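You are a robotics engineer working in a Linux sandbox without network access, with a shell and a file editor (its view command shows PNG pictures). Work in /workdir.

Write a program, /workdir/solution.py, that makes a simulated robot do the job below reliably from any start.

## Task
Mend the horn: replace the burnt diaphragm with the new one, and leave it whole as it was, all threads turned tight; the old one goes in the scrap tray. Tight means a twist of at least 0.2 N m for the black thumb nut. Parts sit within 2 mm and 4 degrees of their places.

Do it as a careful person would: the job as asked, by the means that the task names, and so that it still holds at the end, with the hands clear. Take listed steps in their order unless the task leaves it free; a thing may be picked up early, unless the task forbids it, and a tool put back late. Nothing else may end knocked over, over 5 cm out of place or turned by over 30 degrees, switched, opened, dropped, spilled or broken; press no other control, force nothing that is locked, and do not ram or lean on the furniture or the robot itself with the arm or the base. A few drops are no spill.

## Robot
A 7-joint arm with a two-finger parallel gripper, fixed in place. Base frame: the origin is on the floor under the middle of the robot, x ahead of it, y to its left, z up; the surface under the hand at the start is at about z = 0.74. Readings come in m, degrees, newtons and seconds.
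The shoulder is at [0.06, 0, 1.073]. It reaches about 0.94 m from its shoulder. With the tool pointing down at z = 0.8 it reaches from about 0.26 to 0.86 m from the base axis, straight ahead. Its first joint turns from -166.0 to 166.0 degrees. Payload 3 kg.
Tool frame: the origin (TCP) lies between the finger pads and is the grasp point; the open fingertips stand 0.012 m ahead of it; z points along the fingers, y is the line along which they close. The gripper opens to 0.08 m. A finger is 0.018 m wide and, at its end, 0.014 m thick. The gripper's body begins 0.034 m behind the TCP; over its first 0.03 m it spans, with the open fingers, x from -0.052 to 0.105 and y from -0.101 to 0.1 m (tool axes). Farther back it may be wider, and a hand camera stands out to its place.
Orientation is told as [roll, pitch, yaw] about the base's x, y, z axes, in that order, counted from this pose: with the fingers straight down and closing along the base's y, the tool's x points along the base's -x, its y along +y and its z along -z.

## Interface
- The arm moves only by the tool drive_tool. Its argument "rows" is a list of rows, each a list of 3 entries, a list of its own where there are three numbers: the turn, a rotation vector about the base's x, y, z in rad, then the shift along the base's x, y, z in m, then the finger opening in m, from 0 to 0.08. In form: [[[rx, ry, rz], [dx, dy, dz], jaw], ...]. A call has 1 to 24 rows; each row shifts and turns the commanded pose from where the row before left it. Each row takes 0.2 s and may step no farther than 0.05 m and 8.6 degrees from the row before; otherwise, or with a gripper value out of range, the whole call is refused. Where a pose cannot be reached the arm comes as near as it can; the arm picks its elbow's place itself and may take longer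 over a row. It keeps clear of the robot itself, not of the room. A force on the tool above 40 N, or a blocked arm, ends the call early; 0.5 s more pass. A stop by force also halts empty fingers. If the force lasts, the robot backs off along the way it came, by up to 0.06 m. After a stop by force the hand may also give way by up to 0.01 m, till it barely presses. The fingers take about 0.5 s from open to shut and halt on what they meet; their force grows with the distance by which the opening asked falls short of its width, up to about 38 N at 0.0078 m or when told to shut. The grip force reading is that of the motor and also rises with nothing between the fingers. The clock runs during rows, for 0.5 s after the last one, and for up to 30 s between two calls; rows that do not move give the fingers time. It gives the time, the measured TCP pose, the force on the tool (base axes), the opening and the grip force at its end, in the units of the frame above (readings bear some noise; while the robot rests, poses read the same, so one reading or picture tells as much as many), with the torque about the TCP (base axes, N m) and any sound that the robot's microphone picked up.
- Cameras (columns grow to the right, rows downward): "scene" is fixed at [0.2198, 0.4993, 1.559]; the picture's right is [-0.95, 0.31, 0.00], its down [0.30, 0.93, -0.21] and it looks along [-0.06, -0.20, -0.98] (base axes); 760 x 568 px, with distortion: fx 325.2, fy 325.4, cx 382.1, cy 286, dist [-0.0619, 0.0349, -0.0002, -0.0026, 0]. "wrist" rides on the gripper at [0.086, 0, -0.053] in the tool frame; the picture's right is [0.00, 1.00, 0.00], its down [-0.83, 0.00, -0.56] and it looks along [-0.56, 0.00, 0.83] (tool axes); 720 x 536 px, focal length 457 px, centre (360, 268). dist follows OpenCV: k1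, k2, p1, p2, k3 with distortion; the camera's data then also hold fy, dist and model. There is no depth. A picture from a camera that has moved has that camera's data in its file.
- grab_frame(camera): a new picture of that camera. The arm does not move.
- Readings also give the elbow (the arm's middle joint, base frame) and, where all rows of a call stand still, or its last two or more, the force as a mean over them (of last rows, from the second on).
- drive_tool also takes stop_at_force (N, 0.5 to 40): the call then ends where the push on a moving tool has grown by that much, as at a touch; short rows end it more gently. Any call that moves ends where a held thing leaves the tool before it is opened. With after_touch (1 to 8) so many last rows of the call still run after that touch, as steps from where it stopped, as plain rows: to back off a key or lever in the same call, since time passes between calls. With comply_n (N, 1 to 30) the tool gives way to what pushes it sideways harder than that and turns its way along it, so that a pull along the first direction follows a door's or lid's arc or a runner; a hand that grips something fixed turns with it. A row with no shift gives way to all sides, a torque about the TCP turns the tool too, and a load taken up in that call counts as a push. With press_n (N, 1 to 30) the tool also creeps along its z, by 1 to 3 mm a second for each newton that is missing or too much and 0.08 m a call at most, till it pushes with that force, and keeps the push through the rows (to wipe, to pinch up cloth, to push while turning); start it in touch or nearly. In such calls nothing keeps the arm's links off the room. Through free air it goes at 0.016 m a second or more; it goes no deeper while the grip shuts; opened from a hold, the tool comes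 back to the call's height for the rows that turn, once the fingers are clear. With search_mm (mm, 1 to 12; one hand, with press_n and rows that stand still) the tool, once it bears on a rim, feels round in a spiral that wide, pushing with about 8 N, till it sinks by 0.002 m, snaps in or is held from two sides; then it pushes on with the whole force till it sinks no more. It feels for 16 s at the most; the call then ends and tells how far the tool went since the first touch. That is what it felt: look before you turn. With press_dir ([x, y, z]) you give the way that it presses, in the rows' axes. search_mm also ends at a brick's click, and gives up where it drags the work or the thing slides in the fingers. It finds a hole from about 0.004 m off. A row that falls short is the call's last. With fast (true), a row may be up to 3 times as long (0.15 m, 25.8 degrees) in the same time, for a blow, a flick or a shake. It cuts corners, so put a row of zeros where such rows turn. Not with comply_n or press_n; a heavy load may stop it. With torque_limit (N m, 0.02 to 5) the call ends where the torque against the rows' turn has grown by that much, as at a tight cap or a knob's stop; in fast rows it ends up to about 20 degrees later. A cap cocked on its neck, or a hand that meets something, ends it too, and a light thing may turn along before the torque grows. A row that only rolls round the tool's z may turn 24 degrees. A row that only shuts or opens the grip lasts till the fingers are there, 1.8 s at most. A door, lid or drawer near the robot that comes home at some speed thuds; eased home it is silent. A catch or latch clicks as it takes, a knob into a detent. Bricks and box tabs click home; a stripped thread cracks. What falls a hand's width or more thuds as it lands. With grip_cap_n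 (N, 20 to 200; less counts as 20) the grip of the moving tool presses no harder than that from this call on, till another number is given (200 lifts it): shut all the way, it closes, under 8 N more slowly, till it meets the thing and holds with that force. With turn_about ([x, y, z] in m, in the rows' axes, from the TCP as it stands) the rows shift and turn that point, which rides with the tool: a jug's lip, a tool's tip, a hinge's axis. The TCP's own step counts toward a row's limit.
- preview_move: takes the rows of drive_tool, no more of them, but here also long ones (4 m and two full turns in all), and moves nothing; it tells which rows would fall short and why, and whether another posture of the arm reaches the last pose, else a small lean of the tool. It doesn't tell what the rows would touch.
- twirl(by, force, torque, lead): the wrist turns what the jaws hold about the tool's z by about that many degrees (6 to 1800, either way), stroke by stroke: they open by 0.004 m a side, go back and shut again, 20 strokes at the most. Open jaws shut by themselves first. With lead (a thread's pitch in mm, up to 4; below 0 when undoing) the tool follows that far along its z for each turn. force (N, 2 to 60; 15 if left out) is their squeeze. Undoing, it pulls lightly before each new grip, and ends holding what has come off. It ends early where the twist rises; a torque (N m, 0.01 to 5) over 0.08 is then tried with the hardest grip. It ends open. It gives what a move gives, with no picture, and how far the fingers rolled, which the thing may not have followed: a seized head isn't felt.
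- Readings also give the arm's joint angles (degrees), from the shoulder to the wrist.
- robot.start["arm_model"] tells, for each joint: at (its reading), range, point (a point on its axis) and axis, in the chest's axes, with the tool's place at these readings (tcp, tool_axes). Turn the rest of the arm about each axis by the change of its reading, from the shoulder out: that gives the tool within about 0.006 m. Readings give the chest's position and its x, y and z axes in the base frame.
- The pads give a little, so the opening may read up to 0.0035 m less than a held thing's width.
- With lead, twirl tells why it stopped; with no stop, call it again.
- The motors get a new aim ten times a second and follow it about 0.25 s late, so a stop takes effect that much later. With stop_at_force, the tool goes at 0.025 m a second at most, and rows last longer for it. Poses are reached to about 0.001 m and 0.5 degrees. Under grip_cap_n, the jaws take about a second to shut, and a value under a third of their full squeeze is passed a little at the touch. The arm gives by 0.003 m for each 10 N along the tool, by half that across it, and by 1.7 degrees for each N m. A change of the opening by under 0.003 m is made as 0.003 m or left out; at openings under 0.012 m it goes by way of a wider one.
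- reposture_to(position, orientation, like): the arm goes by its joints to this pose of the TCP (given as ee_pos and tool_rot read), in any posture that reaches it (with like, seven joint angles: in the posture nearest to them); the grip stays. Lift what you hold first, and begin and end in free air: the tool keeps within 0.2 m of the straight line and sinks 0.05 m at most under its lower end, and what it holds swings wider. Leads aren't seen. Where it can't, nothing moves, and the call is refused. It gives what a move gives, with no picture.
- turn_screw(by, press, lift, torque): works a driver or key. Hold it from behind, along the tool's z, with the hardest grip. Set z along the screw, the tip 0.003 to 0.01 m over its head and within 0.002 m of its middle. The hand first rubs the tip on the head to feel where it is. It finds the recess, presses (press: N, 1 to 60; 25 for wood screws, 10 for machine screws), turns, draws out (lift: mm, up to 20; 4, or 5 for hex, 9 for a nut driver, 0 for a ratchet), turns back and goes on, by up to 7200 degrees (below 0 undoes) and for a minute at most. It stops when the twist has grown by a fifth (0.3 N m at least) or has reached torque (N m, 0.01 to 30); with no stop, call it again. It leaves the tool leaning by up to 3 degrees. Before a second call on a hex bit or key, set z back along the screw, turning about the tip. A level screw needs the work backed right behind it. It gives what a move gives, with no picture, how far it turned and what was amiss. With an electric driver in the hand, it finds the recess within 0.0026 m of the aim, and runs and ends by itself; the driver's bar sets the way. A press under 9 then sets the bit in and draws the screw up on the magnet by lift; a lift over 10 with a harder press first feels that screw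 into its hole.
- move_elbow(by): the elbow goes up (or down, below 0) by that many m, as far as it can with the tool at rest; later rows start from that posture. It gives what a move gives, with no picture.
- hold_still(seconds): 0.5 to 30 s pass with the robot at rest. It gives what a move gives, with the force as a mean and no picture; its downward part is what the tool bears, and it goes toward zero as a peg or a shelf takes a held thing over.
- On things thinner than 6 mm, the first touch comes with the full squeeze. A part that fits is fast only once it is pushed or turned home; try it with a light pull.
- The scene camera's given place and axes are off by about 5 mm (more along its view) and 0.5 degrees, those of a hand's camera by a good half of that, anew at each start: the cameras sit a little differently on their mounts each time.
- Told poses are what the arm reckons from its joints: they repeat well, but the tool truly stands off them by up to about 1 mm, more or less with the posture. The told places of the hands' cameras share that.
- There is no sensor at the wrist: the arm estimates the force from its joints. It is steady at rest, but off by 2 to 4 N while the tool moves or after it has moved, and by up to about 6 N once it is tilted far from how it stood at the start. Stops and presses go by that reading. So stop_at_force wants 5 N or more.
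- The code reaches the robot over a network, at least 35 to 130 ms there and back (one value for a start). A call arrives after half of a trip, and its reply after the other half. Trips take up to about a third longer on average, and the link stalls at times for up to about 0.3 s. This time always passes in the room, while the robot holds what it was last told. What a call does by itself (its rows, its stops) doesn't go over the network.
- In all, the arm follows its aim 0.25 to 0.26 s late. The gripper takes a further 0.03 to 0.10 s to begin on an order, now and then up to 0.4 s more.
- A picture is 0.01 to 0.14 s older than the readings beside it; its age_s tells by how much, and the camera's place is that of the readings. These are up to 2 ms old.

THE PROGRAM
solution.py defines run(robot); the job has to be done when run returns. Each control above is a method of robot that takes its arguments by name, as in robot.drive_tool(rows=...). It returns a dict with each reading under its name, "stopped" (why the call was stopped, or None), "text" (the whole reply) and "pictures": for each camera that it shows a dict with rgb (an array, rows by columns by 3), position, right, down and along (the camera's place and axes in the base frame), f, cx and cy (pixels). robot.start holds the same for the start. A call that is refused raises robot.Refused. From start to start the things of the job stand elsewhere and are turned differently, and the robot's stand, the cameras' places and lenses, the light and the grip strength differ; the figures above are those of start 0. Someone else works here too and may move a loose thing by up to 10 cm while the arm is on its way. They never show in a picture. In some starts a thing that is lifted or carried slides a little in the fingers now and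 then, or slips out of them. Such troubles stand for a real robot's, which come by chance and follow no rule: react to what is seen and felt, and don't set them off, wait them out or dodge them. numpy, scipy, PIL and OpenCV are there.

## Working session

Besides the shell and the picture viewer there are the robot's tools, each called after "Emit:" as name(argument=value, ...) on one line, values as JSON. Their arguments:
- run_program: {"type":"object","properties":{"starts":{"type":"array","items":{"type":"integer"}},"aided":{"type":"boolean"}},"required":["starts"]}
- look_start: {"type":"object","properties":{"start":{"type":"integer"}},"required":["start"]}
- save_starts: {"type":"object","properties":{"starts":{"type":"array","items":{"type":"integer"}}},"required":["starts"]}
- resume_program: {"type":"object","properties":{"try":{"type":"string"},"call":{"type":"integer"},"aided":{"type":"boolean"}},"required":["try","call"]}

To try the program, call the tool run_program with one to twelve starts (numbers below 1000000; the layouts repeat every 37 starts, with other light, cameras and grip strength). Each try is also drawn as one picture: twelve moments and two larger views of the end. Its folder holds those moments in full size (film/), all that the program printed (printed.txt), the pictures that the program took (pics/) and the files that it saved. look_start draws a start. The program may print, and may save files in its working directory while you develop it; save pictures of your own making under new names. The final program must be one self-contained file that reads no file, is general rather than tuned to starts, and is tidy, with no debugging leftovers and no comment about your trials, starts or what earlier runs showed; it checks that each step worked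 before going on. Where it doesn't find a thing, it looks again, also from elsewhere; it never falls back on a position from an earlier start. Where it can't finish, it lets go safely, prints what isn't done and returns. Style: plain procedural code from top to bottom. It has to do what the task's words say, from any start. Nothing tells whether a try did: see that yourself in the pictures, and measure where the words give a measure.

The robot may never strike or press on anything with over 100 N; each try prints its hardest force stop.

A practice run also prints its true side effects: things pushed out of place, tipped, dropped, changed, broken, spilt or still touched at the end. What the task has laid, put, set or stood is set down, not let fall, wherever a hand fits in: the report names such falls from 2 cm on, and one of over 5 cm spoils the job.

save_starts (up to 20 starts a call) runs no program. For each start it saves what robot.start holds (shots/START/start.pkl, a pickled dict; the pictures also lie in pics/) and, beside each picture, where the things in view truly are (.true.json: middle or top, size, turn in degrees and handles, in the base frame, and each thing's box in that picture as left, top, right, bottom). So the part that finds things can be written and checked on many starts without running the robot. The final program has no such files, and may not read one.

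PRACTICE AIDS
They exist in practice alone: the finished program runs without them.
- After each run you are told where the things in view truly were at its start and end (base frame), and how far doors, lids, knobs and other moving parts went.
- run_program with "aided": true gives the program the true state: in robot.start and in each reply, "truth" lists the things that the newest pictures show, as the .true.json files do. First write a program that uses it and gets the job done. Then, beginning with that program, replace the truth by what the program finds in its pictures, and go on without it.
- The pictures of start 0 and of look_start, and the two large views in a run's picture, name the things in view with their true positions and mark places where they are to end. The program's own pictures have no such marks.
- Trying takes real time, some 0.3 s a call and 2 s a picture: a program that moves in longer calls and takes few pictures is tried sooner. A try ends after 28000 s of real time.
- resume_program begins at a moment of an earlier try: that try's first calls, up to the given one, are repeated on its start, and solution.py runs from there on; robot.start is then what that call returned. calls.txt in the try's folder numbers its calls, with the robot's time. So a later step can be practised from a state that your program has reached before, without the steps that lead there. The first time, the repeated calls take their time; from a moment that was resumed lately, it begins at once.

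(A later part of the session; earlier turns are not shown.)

View /workdir/view/a.png

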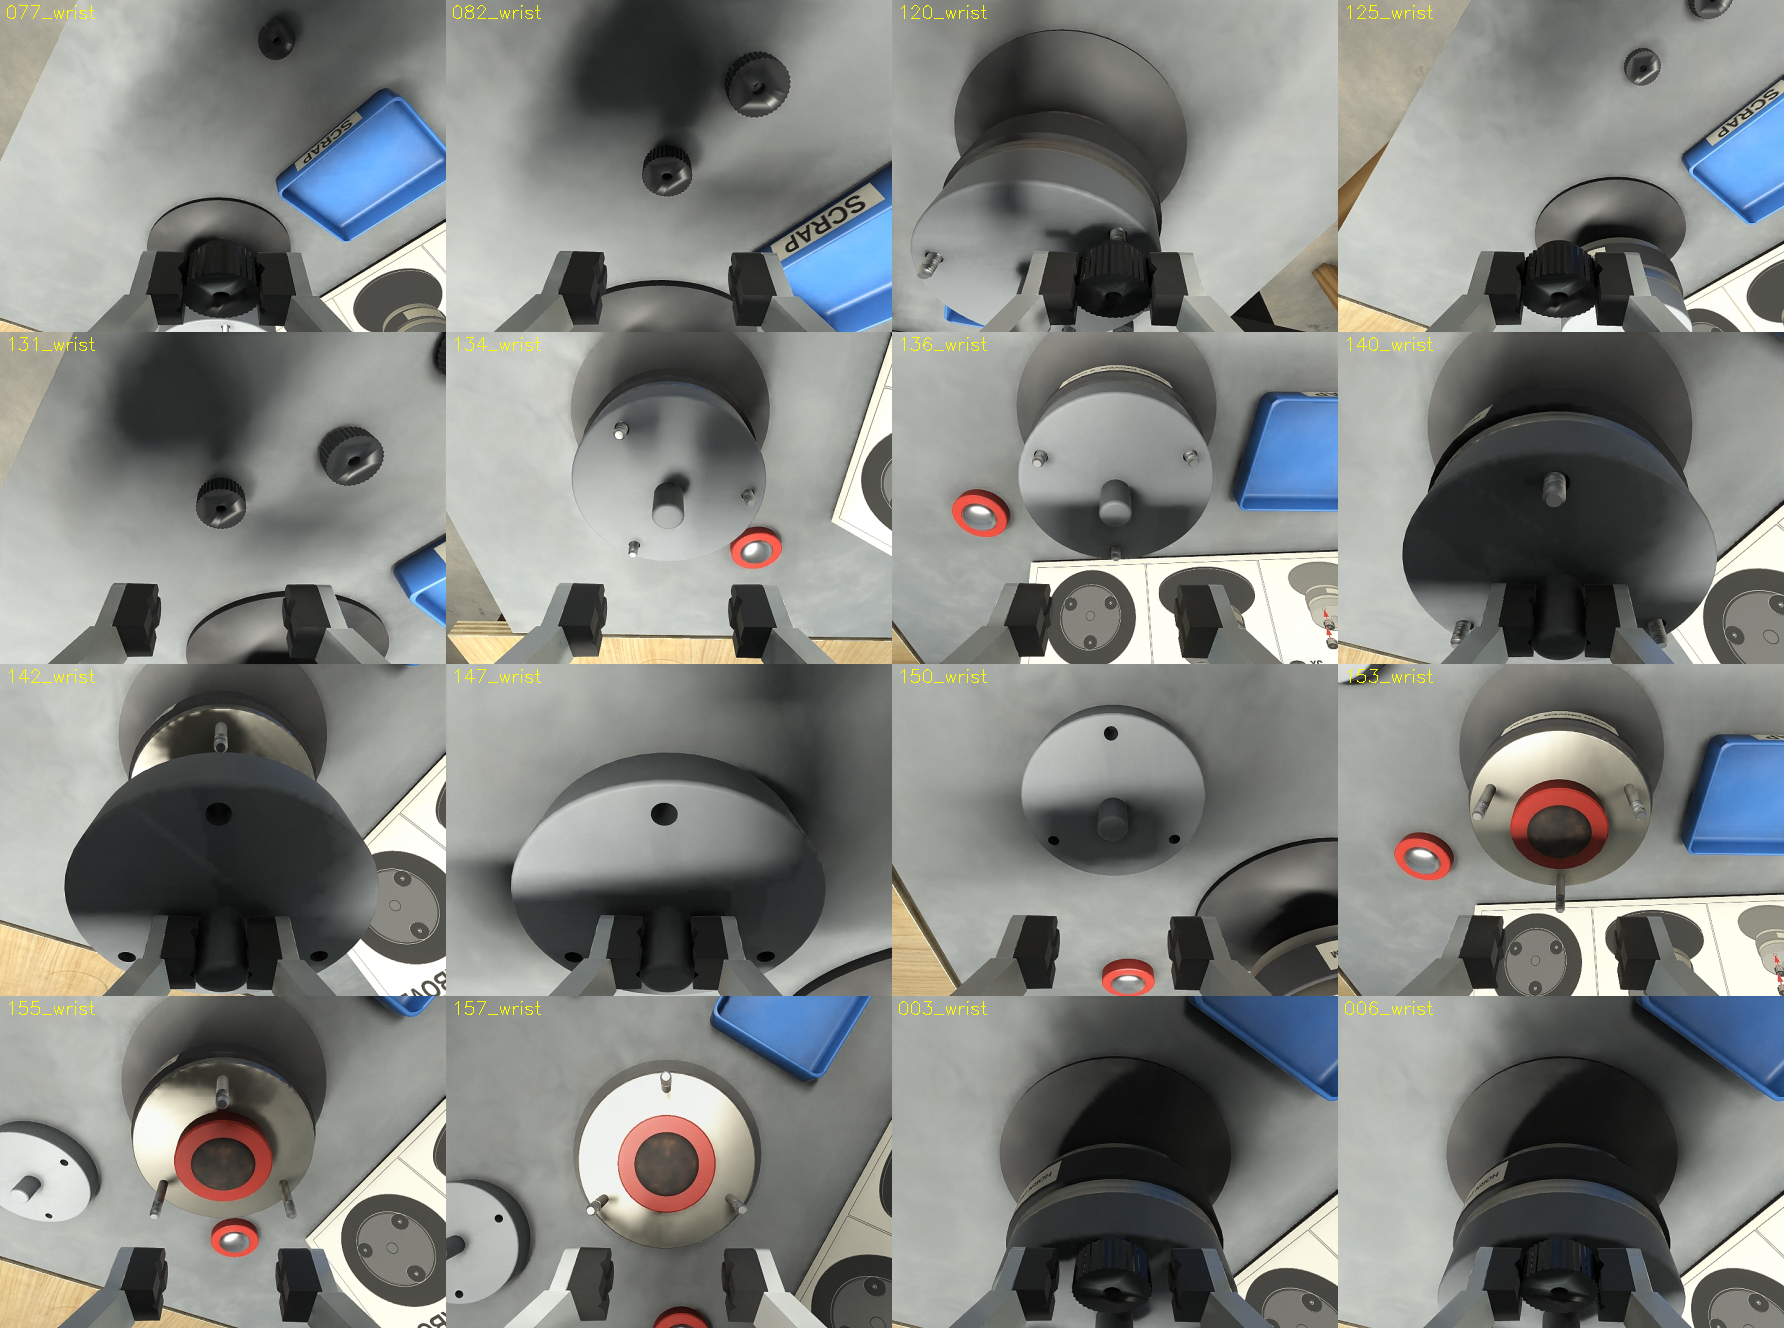

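View /workdir/view/b.png

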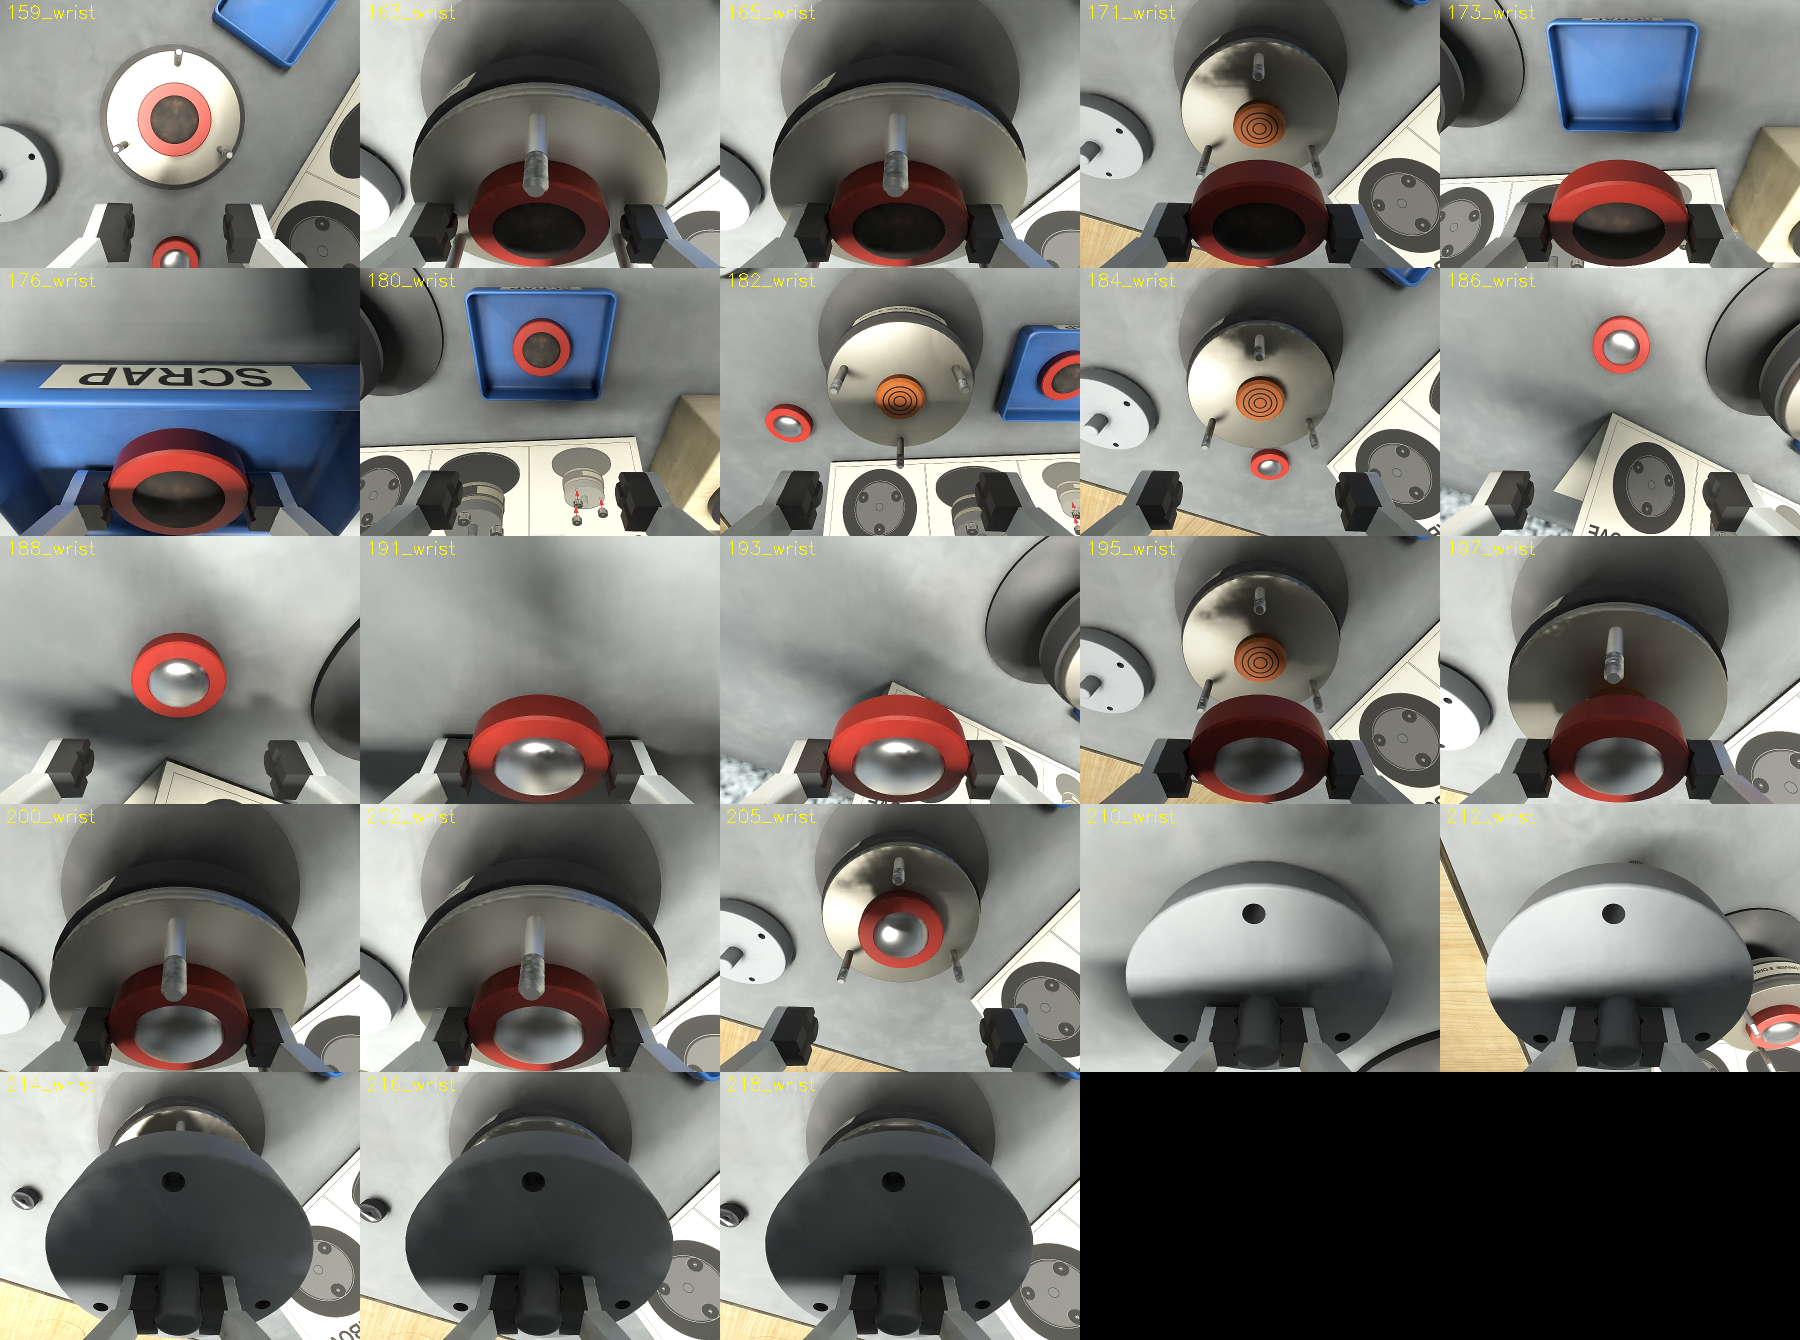

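View /workdir/view/c.png

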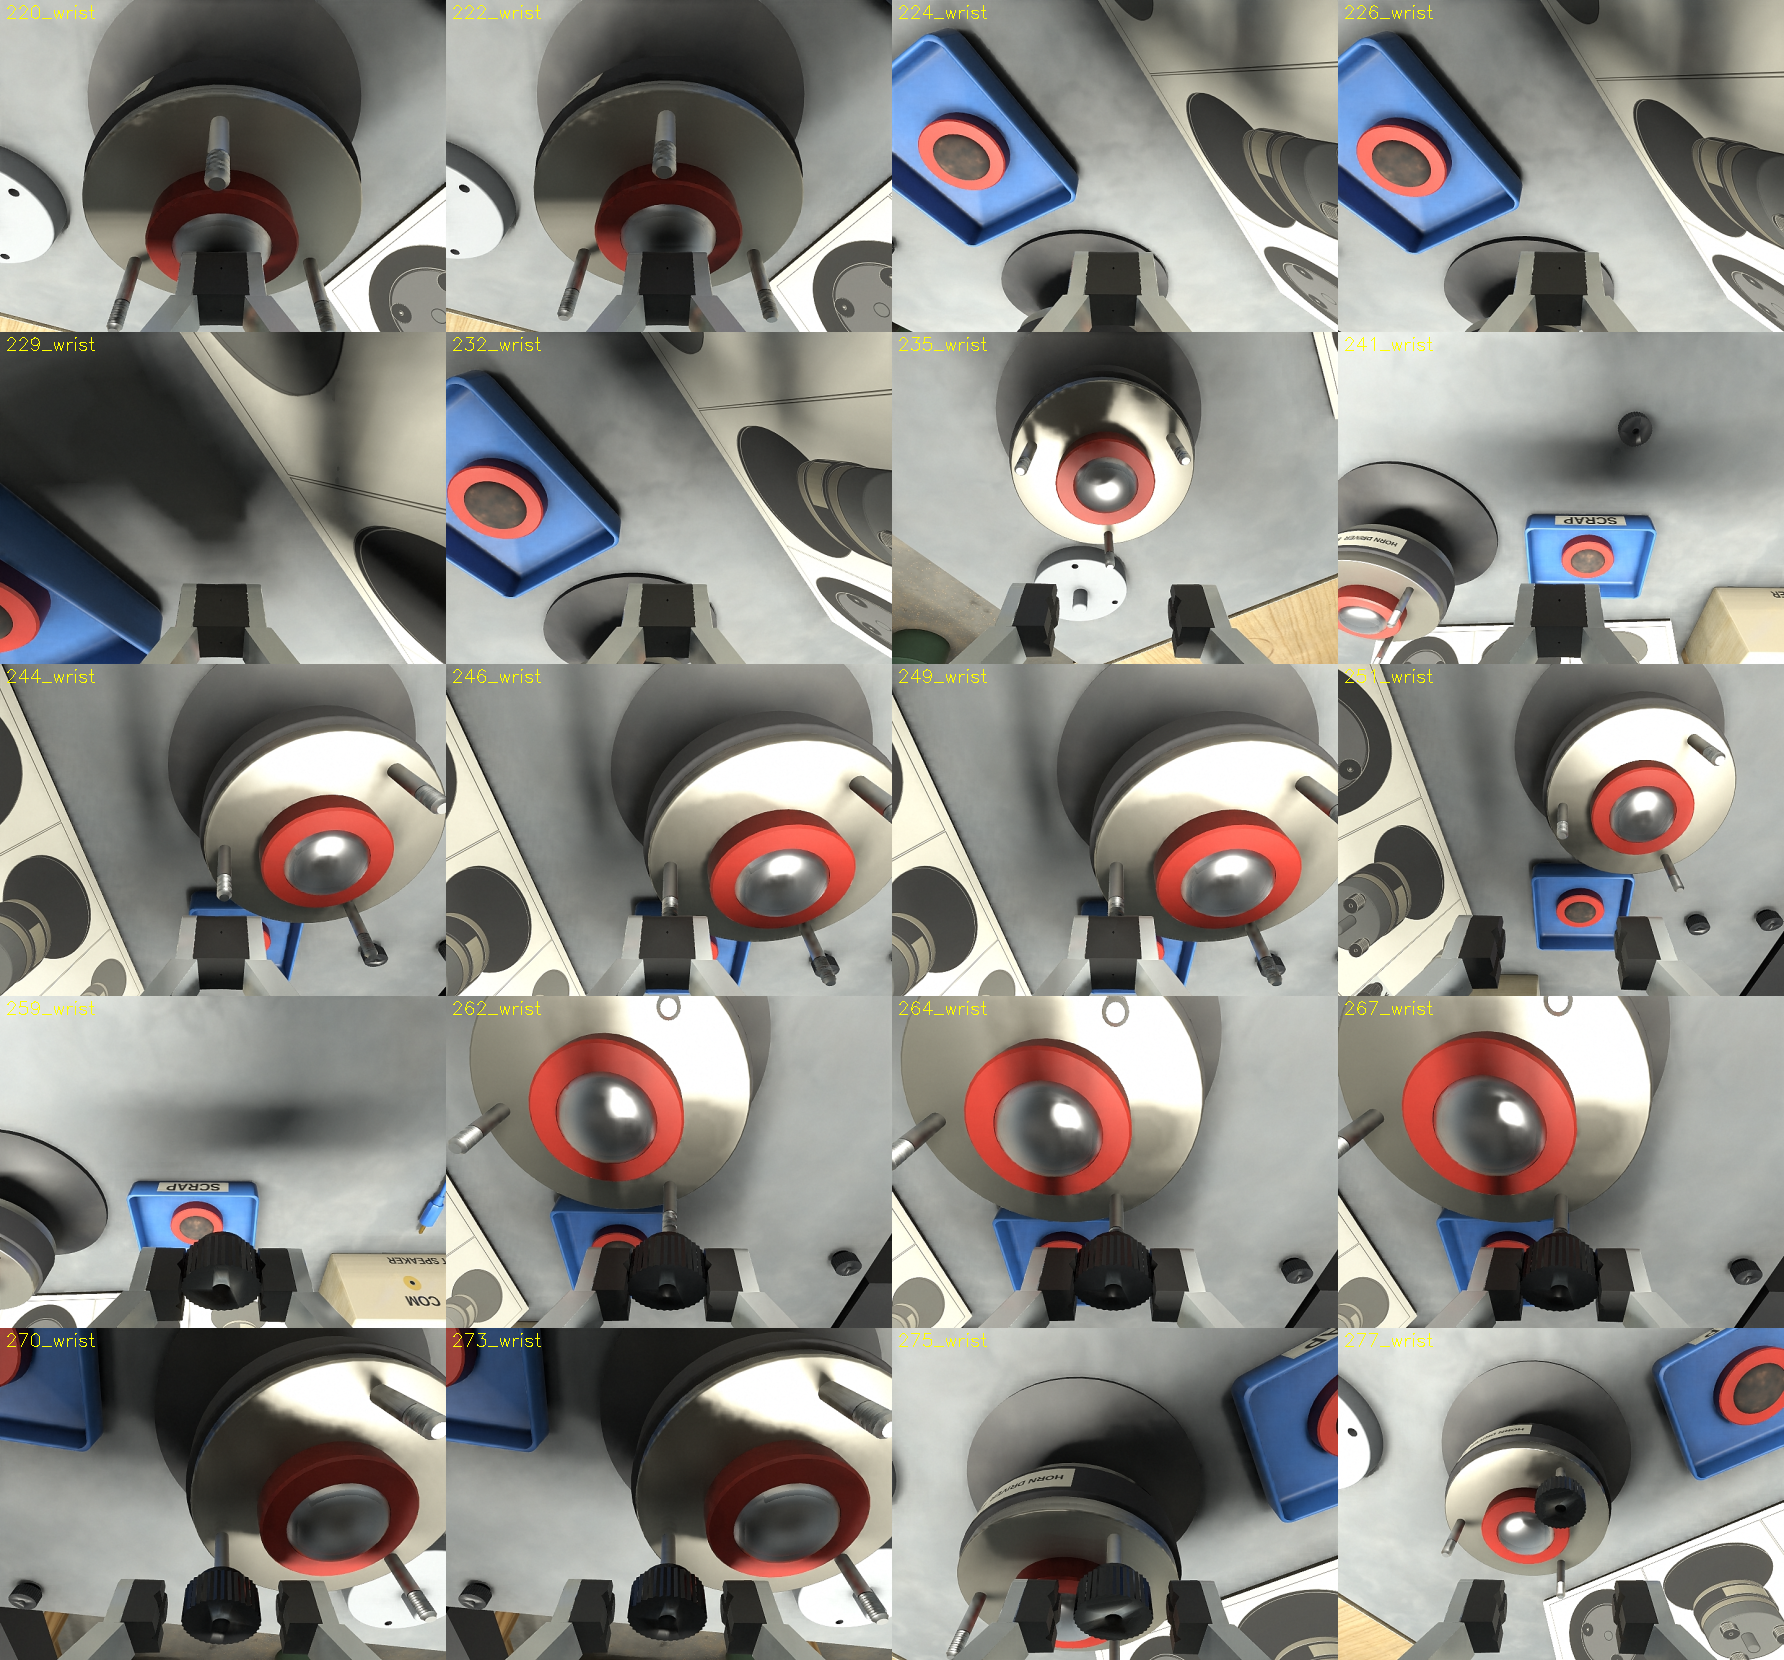

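```bash
cd /workdir && cut -c1-150 runs/013_start11/printed.txt | head -70; ls runs/013_start11; python3 - <<'E'
import json,glob
import numpy as np
names=set()
for s in range(37):
    T=[]
    for c in ('scene','wrist'):
        T+=json.load(open(f'shots/{s}/pics/000_{c}.true.json'))['things']
    names|={t['name'] for t in T}
    d=[t for t in T if t['name']=='diaphragm']
    if any(t['tilt'] for t in d) or len({tuple(t['centre']) for t in d})!=1: print(s,d)
print(names)
E
```

```text
above 4.8 [0.3778, 0.452, 0.9298] [0.1, -0.3, 98.0] F [-2.8, -0.2, -2.2] T [-0.03, -0.43, -0.15] w 0.0401 0.1 J [53.1, 11.7, 1.7, 126.1, -0.2, 42.0, -
down 7.9 [0.3782, 0.452, 0.8695] [-0.4, -0.1, 98.0] F [0.6, 0.5, -1.4] T [-0.18, -0.11, 0.07] w 0.0401 0.0 J [56.1, 18.5, -1.2, 127.1, 0.3, 34.0, -43.
grip 8.9 [0.3779, 0.452, 0.8698] [-0.3, -0.1, 98.1] F [-1.8, -0.1, -1.6] T [-0.2, -0.38, -0.02] w 0.0251 41.3 J [56.0, 18.5, -1.1, 127.1, 0.4, 34.1, -
undo 10.1 [0.3779, 0.452, 0.8698] [-0.2, -0.2, 99.6] F [-4.0, 0.4, -1.4] T [-0.06, -0.33, -0.03] w 0.0249 41.0 J [55.6, 18.5, -0.7, 127.1, 0.4, 34.1, 
undo 11.3 [0.3779, 0.452, 0.8698] [-0.1, -0.2, 101.7] F [-3.5, 1.6, -1.0] T [-0.15, -0.35, -0.12] w 0.0249 41.1 J [55.2, 18.5, -0.3, 127.1, 0.3, 34.2,
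undo 12.6 [0.3779, 0.452, 0.8698] [-0.2, -0.1, 103.7] F [-4.3, 0.6, 0.0] T [-0.23, 0.17, 0.05] w 0.0249 41.6 J [54.9, 18.5, 0.0, 127.0, -0.1, 34.2, -4
     [([0.377, 0.452, 0.862], 5.0)] [([0.417, 0.475, 0.801], 1.0)]
undo 13.9 [0.3779, 0.4519, 0.8699] [-0.1, -0.1, 106.0] F [-3.7, 0.0, -0.2] T [-0.16, 0.16, 0.1] w 0.0249 41.1 J [54.5, 18.5, 0.4, 127.0, -0.2, 34.3, -
undo 15.2 [0.3779, 0.4519, 0.8699] [-0.1, 0.0, 107.7] F [-4.0, 0.9, -0.3] T [-0.28, 0.14, 0.01] w 0.0249 40.4 J [54.2, 18.6, 0.7, 127.0, -0.4, 34.4, -
undo 16.4 [0.3779, 0.4518, 0.8698] [-0.2, 0.2, 109.8] F [-2.9, 1.0, -0.6] T [-0.21, 0.24, -0.08] w 0.0249 41.2 J [53.9, 18.5, 1.0, 127.0, -0.9, 34.4, 
     [([0.377, 0.452, 0.862], 10.0)] [([0.417, 0.475, 0.801], 1.0)]
undo 17.8 [0.3779, 0.4517, 0.8699] [-0.1, 0.1, 111.9] F [-4.9, 1.1, -1.1] T [-0.2, 0.06, -0.08] w 0.0247 41.0 J [53.5, 18.5, 1.4, 127.0, -1.0, 34.5, -
undo 19.0 [0.3778, 0.4518, 0.8699] [-0.2, 0.0, 113.7] F [-6.1, -0.2, -1.1] T [-0.28, -0.32, -0.22] w 0.0247 41.7 J [53.1, 18.5, 1.8, 127.1, -1.1, 34.3
undo 20.2 [0.3778, 0.4518, 0.8699] [-0.1, -0.1, 115.9] F [-3.9, 2.3, -1.7] T [-0.21, -0.28, -0.14] w 0.0247 40.9 J [52.6, 18.5, 2.2, 127.1, -1.2, 34.3
     [([0.378, 0.452, 0.862], 14.0)] [([0.417, 0.475, 0.801], 1.0)]
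undo 21.6 [0.3778, 0.4518, 0.8699] [0.0, 0.0, 117.7] F [-6.0, -0.6, -0.8] T [-0.39, -0.04, -0.08] w 0.0245 40.8 J [52.3, 18.6, 2.5, 126.9, -1.4, 34.5,
undo 22.9 [0.3778, 0.4518, 0.8699] [-0.1, -0.1, 120.0] F [-3.5, 1.1, -1.8] T [-0.36, -0.06, -0.05] w 0.0245 40.8 J [51.8, 18.5, 3.0, 127.1, -1.6, 34.3
undo 24.1 [0.3778, 0.4518, 0.8698] [0.0, 0.1, 121.8] F [-4.1, 0.1, -1.0] T [-0.23, -0.35, -0.12] w 0.0245 40.9 J [51.6, 18.6, 3.3, 126.9, -2.0, 34.5, 
     [([0.378, 0.452, 0.862], 19.0)] [([0.417, 0.475, 0.801], 1.0)]
undo 25.4 [0.3777, 0.4518, 0.8698] [0.1, 0.2, 123.7] F [-5.5, 0.0, -0.5] T [-0.32, -0.03, -0.05] w 0.0245 40.9 J [51.3, 18.7, 3.6, 126.8, -2.2, 34.8, 
undo 26.6 [0.3777, 0.4517, 0.8699] [0.1, 0.1, 126.0] F [-6.9, 0.3, -0.4] T [-0.33, -0.19, -0.03] w 0.0245 41.5 J [50.8, 18.6, 4.0, 126.9, -2.3, 34.7, 
do 27.9 [0.3778, 0.4518, 0.8699] [0.0, 0.0, 124.2] F [-7.1, -0.2, -0.1] T [-0.29, -0.09, -0.04] w 0.0245 41.0 J [51.0, 18.6, 3.8, 126.9, -2.1, 34.5, -
do 29.3 [0.3778, 0.4518, 0.8699] [-0.1, 0.0, 121.9] F [-7.9, -2.1, 0.7] T [-0.12, -0.29, -0.05] w 0.0245 40.6 J [51.3, 18.6, 3.5, 127.0, -2.0, 34.4, -
do 30.6 [0.3778, 0.4518, 0.8699] [0.1, 0.1, 120.0] F [-8.1, -1.8, 0.4] T [-0.15, -0.5, 0.01] w 0.0245 40.9 J [51.6, 18.6, 3.2, 126.8, -1.9, 34.7, -63.
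     [([0.378, 0.452, 0.862], 17.0)] [([0.417, 0.475, 0.801], 1.0)]
do 31.9 [0.3778, 0.4518, 0.8698] [-0.2, 0.1, 118.1] F [-4.3, 1.4, -0.8] T [-0.41, -0.15, -0.09] w 0.0245 40.7 J [52.0, 18.6, 2.9, 127.0, -1.9, 34.3, -
do 33.1 [0.3779, 0.4518, 0.8698] [-0.1, 0.0, 116.1] F [-4.2, 3.0, -2.6] T [-0.09, -0.55, -0.16] w 0.0245 41.6 J [52.2, 18.6, 2.6, 127.0, -1.7, 34.4, -
do 34.4 [0.3779, 0.4518, 0.8698] [-0.1, 0.0, 114.2] F [-4.9, 2.6, -1.9] T [-0.05, -0.42, -0.25] w 0.0245 40.7 J [52.4, 18.6, 2.4, 126.9, -1.5, 34.5, -
     [([0.378, 0.452, 0.862], 11.0)] [([0.417, 0.475, 0.801], 1.0)]
do 35.7 [0.3779, 0.4518, 0.8698] [-0.2, -0.1, 112.2] F [-4.7, 2.1, -1.5] T [-0.15, -0.4, -0.02] w 0.0245 41.0 J [52.7, 18.5, 2.2, 127.1, -1.2, 34.2, -
do 36.9 [0.378, 0.4518, 0.8698] [-0.1, -0.2, 110.2] F [-3.6, 2.7, -1.9] T [-0.11, -0.41, 0.05] w 0.0245 41.2 J [52.8, 18.5, 2.0, 127.1, -1.0, 34.2, -5
do 38.2 [0.378, 0.4518, 0.8698] [-0.2, 0.0, 108.0] F [-1.7, 1.0, -0.9] T [-0.13, -0.52, 0.13] w 0.0245 41.4 J [53.3, 18.5, 1.6, 127.0, -1.1, 34.3, -52
     [([0.378, 0.452, 0.862], 5.0)] [([0.417, 0.475, 0.801], 1.0)]
do 39.5 [0.378, 0.4518, 0.8698] [-0.1, 0.0, 106.1] F [0.0, 0.9, 1.1] T [-0.25, 0.2, 0.12] w 0.0245 40.5 J [53.5, 18.5, 1.3, 127.0, -0.9, 34.4, -50.5] 
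do 40.8 [0.378, 0.4519, 0.8698] [-0.1, 0.0, 104.3] F [-0.3, 1.2, -0.2] T [-0.16, -0.48, 0.09] w 0.0245 40.8 J [53.7, 18.6, 1.1, 127.0, -0.7, 34.4, -48
do 42.0 [0.378, 0.4519, 0.8698] [-0.1, 0.1, 102.1] F [-2.3, 0.6, -0.3] T [-0.12, -0.56, 0.04] w 0.0245 40.9 J [54.1, 18.6, 0.8, 126.9, -0.7, 34.5, -46
     [([0.378, 0.452, 0.862], -1.0)] [([0.417, 0.475, 0.801], 1.0)]
do 43.3 [0.3781, 0.4519, 0.8698] [-0.1, 0.0, 100.3] F [-2.6, 0.5, 0.1] T [-0.2, -0.54, 0.04] w 0.0245 40.9 J [54.3, 18.6, 0.6, 126.9, -0.5, 34.5, -45.
do 44.6 [0.3781, 0.4519, 0.8698] [-0.1, 0.1, 98.5] F [-2.5, 0.2, -0.7] T [-0.13, -0.55, -0.02] w 0.0245 41.0 J [54.6, 18.6, 0.3, 126.9, -0.4, 34.5, -4
do 45.8 [0.3781, 0.4519, 0.8698] [-0.3, 0.3, 96.1] F [-2.3, -1.3, -1.0] T [0.02, 0.15, 0.16] w 0.0245 41.6 J [55.1, 18.6, -0.2, 126.9, -0.6, 34.5, -40
     [([0.378, 0.452, 0.862], -7.0)] [([0.417, 0.475, 0.801], 1.0)]
do 47.1 [0.3781, 0.452, 0.8698] [-0.3, 0.3, 94.4] F [-3.3, 0.2, -2.1] T [-0.19, -0.56, 0.17] w 0.0247 40.9 J [55.4, 18.6, -0.4, 126.9, -0.5, 34.6, -39
do 48.4 [0.3782, 0.452, 0.8698] [-0.3, 0.1, 92.3] F [-2.5, 0.0, -1.8] T [-0.08, -0.41, 0.15] w 0.0247 41.7 J [55.6, 18.6, -0.6, 126.9, -0.2, 34.4, -37
do 49.6 [0.3782, 0.452, 0.8698] [-0.2, 0.1, 90.3] F [-2.0, 0.3, -1.9] T [-0.05, -0.48, 0.16] w 0.0247 40.9 J [55.8, 18.6, -0.9, 126.9, 0.0, 34.5, -35.
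     [([0.378, 0.452, 0.862], -12.0)] [([0.417, 0.475, 0.801], 1.0)]
do 51.0 [0.3782, 0.452, 0.8698] [-0.2, 0.2, 88.6] F [-2.0, -0.9, -2.2] T [0.2, -0.02, 0.43] w 0.0247 41.2 J [56.0, 18.6, -1.1, 126.8, 0.2, 34.6, -33.8
do 52.2 [0.3782, 0.452, 0.8698] [-0.1, 0.2, 86.5] F [-1.5, -1.6, -2.8] T [0.09, -0.44, 0.12] w 0.0247 41.0 J [56.3, 18.6, -1.4, 126.8, 0.4, 34.7, -31.
do 53.4 [0.3783, 0.452, 0.8698] [-0.4, 0.3, 84.4] F [-0.3, -0.9, -3.3] T [0.14, 0.09, 0.35] w 0.0247 41.1 J [56.7, 18.6, -1.8, 126.8, 0.2, 34.6, -29.5
     [([0.378, 0.452, 0.862], -17.0)] [([0.417, 0.475, 0.801], 1.0)]
do 54.7 [0.3783, 0.452, 0.8698] [-0.4, 0.1, 82.6] F [-0.2, -0.1, -3.0] T [0.08, 0.16, 0.4] w 0.0247 41.0 J [56.9, 18.6, -2.0, 126.9, 0.4, 34.3, -27.8]
do 56.0 [0.3783, 0.452, 0.8698] [-0.3, 0.1, 80.6] F [-1.2, 0.1, -3.1] T [-0.18, -0.43, 0.31] w 0.0249 41.3 J [59.6, 18.7, -4.5, 126.8, 2.0, 34.6, -26.
do 57.2 [0.3783, 0.4521, 0.8698] [-0.2, 0.2, 78.8] F [-1.5, 0.9, -2.5] T [-0.02, -0.1, 0.4] w 0.0249 40.6 J [59.7, 18.7, -4.7, 126.7, 2.2, 34.7, -25.4
     [([0.378, 0.452, 0.862], -21.0)] [([0.417, 0.475, 0.801], 1.0)]
do 58.5 [0.3784, 0.4521, 0.8698] [0.0, 0.3, 76.6] F [-1.1, 1.9, -2.1] T [-0.36, -0.35, 0.17] w 0.0249 41.1 J [59.9, 18.8, -5.0, 126.6, 2.5, 35.0, -23.
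do 59.8 [0.3784, 0.4521, 0.8698] [-0.4, 0.3, 74.4] F [-0.3, 1.4, -2.2] T [-0.23, -0.06, -0.03] w 0.0251 41.2 J [60.4, 18.8, -5.4, 126.7, 2.2, 34.8, -2
do 61.0 [0.3783, 0.4521, 0.8698] [-0.3, 0.1, 72.4] F [-1.2, 1.1, -2.6] T [-0.17, -0.12, 0.26] w 0.0251 41.4 J [60.6, 18.7, -5.6, 126.8, 2.6, 34.6, -19
     [([0.378, 0.452, 0.862], -22.0)] [([0.417, 0.475, 0.801], 1.0)]
do 62.3 [0.3783, 0.4521, 0.8698] [-0.2, 0.2, 70.6] F [-2.3, 1.1, -2.4] T [-0.15, -0.03, 0.28] w 0.0253 41.0 J [60.8, 18.8, -5.8, 126.7, 2.9, 34.8, -17
do 63.5 [0.3784, 0.4522, 0.8698] [-0.1, 0.2, 68.3] F [-1.7, 0.6, -2.6] T [-0.32, -0.42, 0.15] w 0.0253 40.9 J [61.1, 18.8, -6.1, 126.6, 3.1, 34.9, -15
do 64.8 [0.3784, 0.4522, 0.8697] [-0.2, 0.3, 66.4] F [-1.5, -0.2, -2.9] T [0.05, -0.06, 0.24] w 0.0253 40.7 J [61.4, 18.9, -6.4, 126.6, 3.1, 34.9, -13
     [([0.378, 0.452, 0.862], -22.0)] [([0.417, 0.475, 0.801], 1.0)]
calls.txt
film
film.png
pics
printed.txt
solution.py
{'black thumb nut', 'diaphragm', 'yellow plug', 'test speaker', 'crossover unit', 'scrap tray', 'blue plug', 'blue lead', 'horn driver', 'driver cover', 'horn driver leaflet'}
```

```bash
cd /workdir && cat runs/008_start0/pics/009_wrist.json; echo; ls runs/008_start0 runs/008_start0/pics; cat runs/008_start0/printed.txt | cut -c1-250 | head -30; cat runs/008_start0/calls.txt | cut -c1-200| head -30
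```

```text
{"position": [0.4085, 0.4958, 0.9933], "right": [0.554, 0.8326, 0.0053], "down": [0.6868, -0.4605, 0.5623], "along": [0.4706, -0.3078, -0.8269], "f": 456.8, "cx": 360.0, "cy": 268.0, "age_s": 0.02}
runs/008_start0:
calls.txt
film
film.png
pics
printed.txt
solution.py

runs/008_start0/pics:
000_scene.json
000_scene.png
000_wrist.json
000_wrist.png
002_wrist.json
002_wrist.png
003_scene.json
003_scene.png
005_wrist.json
005_wrist.png
009_wrist.json
009_wrist.png
011_wrist.json
011_wrist.png
014_wrist.json
014_wrist.png
016_wrist.json
016_wrist.png
horn t 8.3 p [0.4799, 0.4498, 0.9393] [0.3, 0.0, -33.6] F [0.7, -0.8, 0.2] T [-0.02, 0.14, 0.02] w 0.0799 0.0 stop None
horn t 11.4 p [0.481, 0.4435, 0.9389] [-0.1, 0.1, 46.4] F [-0.5, -0.9, 0.9] T [0.09, -0.31, -0.11] w 0.0799 0.0 stop None
horn t 14.3 p [0.487, 0.4439, 0.9388] [0.2, -0.2, 126.7] F [-0.1, -1.3, 0.1] T [0.04, -0.12, 0.11] w 0.0799 0.1 stop None
horn t 17.4 p [0.4877, 0.4494, 0.939] [-0.4, 0.2, -143.6] F [2.2, -1.1, 1.1] T [0.19, 0.29, 0.0] w 0.0799 0.0 stop None
wall 1798415909.8353403 1798415925.3146145
1 2.4 s drive_tool
2 2.5 s grab_frame
3 2.6 s grab_frame
4 4.0 s drive_tool
5 4.1 s grab_frame
6 6.9 s drive_tool
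7 8.3 s drive_tool
8 8.4 s grab_frame
9 11.4 s drive_tool
10 11.5 s grab_frame
11 14.3 s drive_tool
12 14.4 s grab_frame
13 17.4 s drive_tool
14 17.5 s grab_frame
```

```bash
mkdir -p /workdir/dev && cd /workdir && cat > dev/eng.py <<'E'
import numpy as np, cv2, json, glob
from scipy.spatial.transform import Rotation
def load(f):
    p=json.load(open(f[:-4]+'.json'))
    for k in ('position','right','down','along'): p[k]=np.array(p[k])
    p['rgb']=cv2.imread(f)[:,:,::-1].copy()
    A=np.array([p['right'],p['down'],p['along']]).T
    u,_,vt=np.linalg.svd(A); p['axes']=u@vt; p['eye']=p['position']
    g=cv2.GaussianBlur(np.log(p['rgb'].astype('f4')+12),(0,0),1.0)
    p['gx']=cv2.Sobel(g,-1,1,0,scale=1/8); p['gy']=cv2.Sobel(g,-1,0,1,scale=1/8)
    p['mask']=np.ones(g.shape[:2],'u1'); p['mask'][398:,:]=0; p['mask'][398:,235:485]=1; p['name']=f
    return p
def project(pic,P,fix=None):
    q=(P-pic['eye'])@pic['axes']
    if fix is not None: q=(q-fix[:3])@Rotation.from_rotvec(fix[3:]).as_matrix()
    z=np.maximum(q[...,2],1e-3); x=q[...,0]/z; y=q[...,1]/z
    return np.stack([pic['f']*x+pic['cx']-0.5,pic.get('fy',pic['f'])*y+pic['cy']-0.5],-1)
def outline(parts,eye,step=0.002):
    """returns part index, angle, level (0 bottom..1 top), is-side"""
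    L=[]
    for i,(x,y,r,z0,z1,kinds) in enumerate(parts):
        a=np.linspace(0,2*np.pi,max(16,int(2*np.pi*r/step)),endpoint=False)
        for k,h in (('b',0),('t',1)):
            if k in kinds: L+=[(i,t,h,0) for t in a]
        d=np.hypot(eye[0]-x,eye[1]-y)
        if 's' in kinds and d>1.2*r:
            for s in (-1,1):
                t=np.arctan2(eye[1]-y,eye[0]-x)+s*np.arccos(r/d)
                L+=[(i,t,h,1) for h in np.linspace(0.15,0.85,max(2,int((z1-z0)/step)))]
    L=np.array(L); P,T=points(parts,L); ok=np.ones(len(L),bool); D=eye-P
    for x,y,r,z0,z1,kinds in parts:
        if z1-z0<0.001: continue
        t0=np.clip((z0+2e-4-P[:,2])/D[:,2],0,1); t1=np.clip((z1-2e-4-P[:,2])/D[:,2],0,1)
        q=P[:,:2]-[x,y]; t=np.clip(-(q*D[:,:2]).sum(1)/(D[:,:2]**2).sum(1),t0,t1)
        ok&=~((t1>t0)&(np.linalg.norm(q+t[:,None]*D[:,:2],axis=1)<r-2e-4))
    return L[ok]
def points(parts,L):
    G=np.array([p[:5] for p in parts])[L[:,0].astype(int)]; c,s=np.cos(L[:,1]),np.sin(L[:,1])
    P=np.stack([G[:,0]+G[:,2]*c,G[:,1]+G[:,2]*s,G[:,3]+L[:,2]*(G[:,4]-G[:,3])],1)
    T=np.where(L[:,3:4]>0,[0,0,1.],np.stack([-s,c,0*c],1))
    return P,T
def match(pic,uv,n,reach):
    o=np.arange(-reach-1,reach+1.01,0.5); q=(uv[:,None]+o[None,:,None]*n[:,None]).astype('f4')
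    gx=cv2.remap(pic['gx'],q,None,1); gy=cv2.remap(pic['gy'],q,None,1)
    a=((gx*n[:,None,0:1]+gy*n[:,None,1:2])**2).mean(2); b=((gy*n[:,None,0:1]-gx*n[:,None,1:2])**2).mean(2)
    s=np.sqrt(a); peak=(s[:,2:-2]>=s[:,1:-3])&(s[:,2:-2]>=s[:,3:-1])
    good=(a-b)/(a+b+0.02**2)
    v=peak*np.maximum(good[:,2:-2],0)*s[:,2:-2]**0.3*np.exp(-0.5*(o[2:-2]/reach)**2)
    j=v.argmax(1)+2; i=np.arange(len(j)); l,m,r=s[i,j-2],s[i,j],s[i,j+2]
    off=o[j]+np.clip(0.5*(r-l)/np.maximum(2*m-l-r,1e-6),-0.5,0.5)
    return off,np.maximum(good[i,j],0)*(v.max(1)>0)
def solve(pics,model,x,sig,reaches=(12,8,5,3,2,2),step=0.002):
    """model(x,k)->(parts,fix)"""
    x=np.array(x,float); x0=x.copy(); sig=np.array(sig,float); free=np.flatnonzero(sig)
    for reach in reaches:
        obs=[]
        for k,pic in enumerate(pics):
            parts,fix=model(x,k); L=outline(parts,pic['eye'],step); P,T=points(parts,L)
            uv=project(pic,P,fix); t=project(pic,P+1e-4*T,fix)-uv; n=np.stack([t[:,1],-t[:,0]],1)/np.linalg.norm(t,axis=1)[:,None]
            ok=cv2.remap(pic['mask'],uv[None].astype('f4'),None,0)[0]>0
            L,uv,n=L[ok],uv[ok],n[ok]; off,w=match(pic,uv,n,reach); obs.append((L,uv+off[:,None]*n,n,w))
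        def res(x):
            out=[]
            for k,(pic,(L,q,n,w)) in enumerate(zip(pics,obs)):
                parts,fix=model(x,k); out.append(((project(pic,points(parts,L)[0],fix)-q)*n).sum(1))
            return np.concatenate(out)
        w=np.concatenate([o[3] for o in obs]); r=res(x)
        J=np.stack([(res(x+np.eye(len(x))[i]*sig[i]*1e-3)-r)/1e-3 for i in free],1); d=np.zeros(len(free))
        for it in range(6):
            W=w/(1+((r+J@d)/(0.3*reach))**2)*0.3
            d=np.linalg.solve(J.T@(W[:,None]*J)+np.eye(len(free)),-J.T@(W*r)-((x-x0)[free]/sig[free]))
        x[free]+=d*sig[free]
    r=res(x); return x,obs,r,w
def draw(pic,parts,fix,name=None,sc=2):
    im=cv2.resize((255*(pic['rgb'][:,:,::-1]/255)**0.7).astype('u1'),None,fx=sc,fy=sc,interpolation=cv2.INTER_CUBIC)
    for u,v in project(pic,points(parts,outline(parts,pic['eye']))[0],fix): cv2.circle(im,(int(round((u+.5)*sc-.5)),int(round((v+.5)*sc-.5))),1,(0,255,0),-1)
    if name: cv2.imwrite(name,im)
    return im
E
cat > dev/g1.py <<'E'
from eng import *
np.set_printoptions(precision=2,suppress=True,linewidth=200)
def truth(s):
    T=json.load(open(f'../shots/{s}/pics/000_scene.true.json'))['things']; return [t for t in T if t['name']=='horn driver'][0]
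names='x y yaw rflare zflare rcov zcov rnut znut0 znut1 rpeg zpeg rstud'.split()
def model(x,k):
    X,Y,a,rf,zf,rc,zc,rn,zn0,zn1,rp,zp,rs=x[:13]
    P=[(X,Y,rf,0.74,zf,'b'),(X,Y,rc,0.832,zc,'ts'),(X,Y,rp,zc,zp,'ts')]
    for i in range(3):
        t=a+np.radians(90+120*i); P.append((X+rs*np.cos(t),Y+rs*np.sin(t),rn,zn0,zn1,'bts'))
    return P,x[13:19]
for s in (0,3,8,20,22,32):
    fs=sorted(glob.glob(f'../runs/008_start{s}/pics/*wrist.png'))[-4:]; pics=[load(f) for f in fs]; t=truth(s)
    x=[*t['centre'][:2],np.radians(t['yaw']),0.088,0.743,0.056,0.854,0.0127,0.854,0.87,0.009,0.876,0.046]+[0]*6
    sig=np.array([.003,.003,.03]+[0]*10+[.003]*3+[.006]*3)
    x,obs,r,w=solve(pics,model,x,sig)
    print(s,'dxy',(x[:2]-t['centre'][:2])*1e3,np.degrees(x[2])-t['yaw'],'fix',x[13:16]*1e3,np.degrees(x[16:19]),'rms',np.median(abs(r[w>0.3])).round(2),(w*(abs(r)<1.2)).mean().round(2))
    sig[3:13]=0.002; sig[4]=0; sig[6]=0;sig[12]=0
    x,obs,r,w=solve(pics,model,x,sig,(3,2,2,2))
    print('   ',x[3:13]*1e3,'fix',x[13:16]*1e3,np.degrees(x[16:19]),np.median(abs(r[w>0.3])).round(2))
    if s==0: cv2.imwrite('../view/a.png',np.vstack([np.hstack([draw(pics[i+j],*model(x,0))[:850,300:1150] for i in (0,1)]) for j in (0,2)]))
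E
cd dev && time python3 g1.py
```

```text
0 dxy [-0.  -0.6] 0.15110840642915202 fix [-1.63 -1.88 -8.74] [-0.07 -0.13 -0.01] rms 0.62 0.58
    [ 87.84 743.    55.81 854.    12.82 855.95 870.57   8.41 875.42  46.  ] fix [-1.46 -1.51 -8.81] [-0.05 -0.18 -0.01] 0.43
3 dxy [-0.95  0.02] 0.136035705514302 fix [-2.05  2.89 -2.02] [-0.17  0.06  0.08] rms 0.51 0.54
    [ 87.91 743.    55.8  854.    12.68 855.52 870.42   8.4  875.39  46.  ] fix [-2.08  3.43 -1.76] [-0.03  0.05  0.12] 0.44
8 dxy [-1.66 -0.48] 0.22288336719236312 fix [-0.36 -1.22 -6.39] [-0.44 -0.01  0.04] rms 0.61 0.58
    [ 87.96 743.    55.79 854.    12.74 855.71 870.48   8.37 875.39  46.  ] fix [-0.33 -0.77 -6.25] [-0.35 -0.02  0.08] 0.42
20 dxy [0.5  0.26] 0.26346169625879057 fix [-3.27  0.64 -1.4 ] [-0.25 -0.05  0.04] rms 0.62 0.54
    [ 88.04 743.    55.75 854.    12.75 855.84 870.58   8.41 875.43  46.  ] fix [-3.4   1.42 -1.39] [-0.07  0.01  0.07] 0.46
22 dxy [-0.53 -0.52] 0.40084330103094956 fix [-1.82 -1.9  -3.59] [-0.29  0.02  0.1 ] rms 0.65 0.54
    [ 87.91 743.    55.77 854.    12.81 854.68 870.44   8.39 875.38  46.  ] fix [-1.75 -1.45 -3.3 ] [-0.19  0.    0.1 ] 0.4
32 dxy [0.26 3.42] -0.34437092344585807 fix [-1.52 -0.84  0.26] [-0.1  -0.07 -0.03] rms 0.66 0.55
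    [ 87.74 743.    55.71 854.    12.71 856.03 870.48   8.37 875.36  46.  ] fix [-1.41 -0.51  0.73] [-0.03 -0.11 -0.06] 0.5
real	0m2.637s
user	0m2.162s
sys	0m0.243s
```

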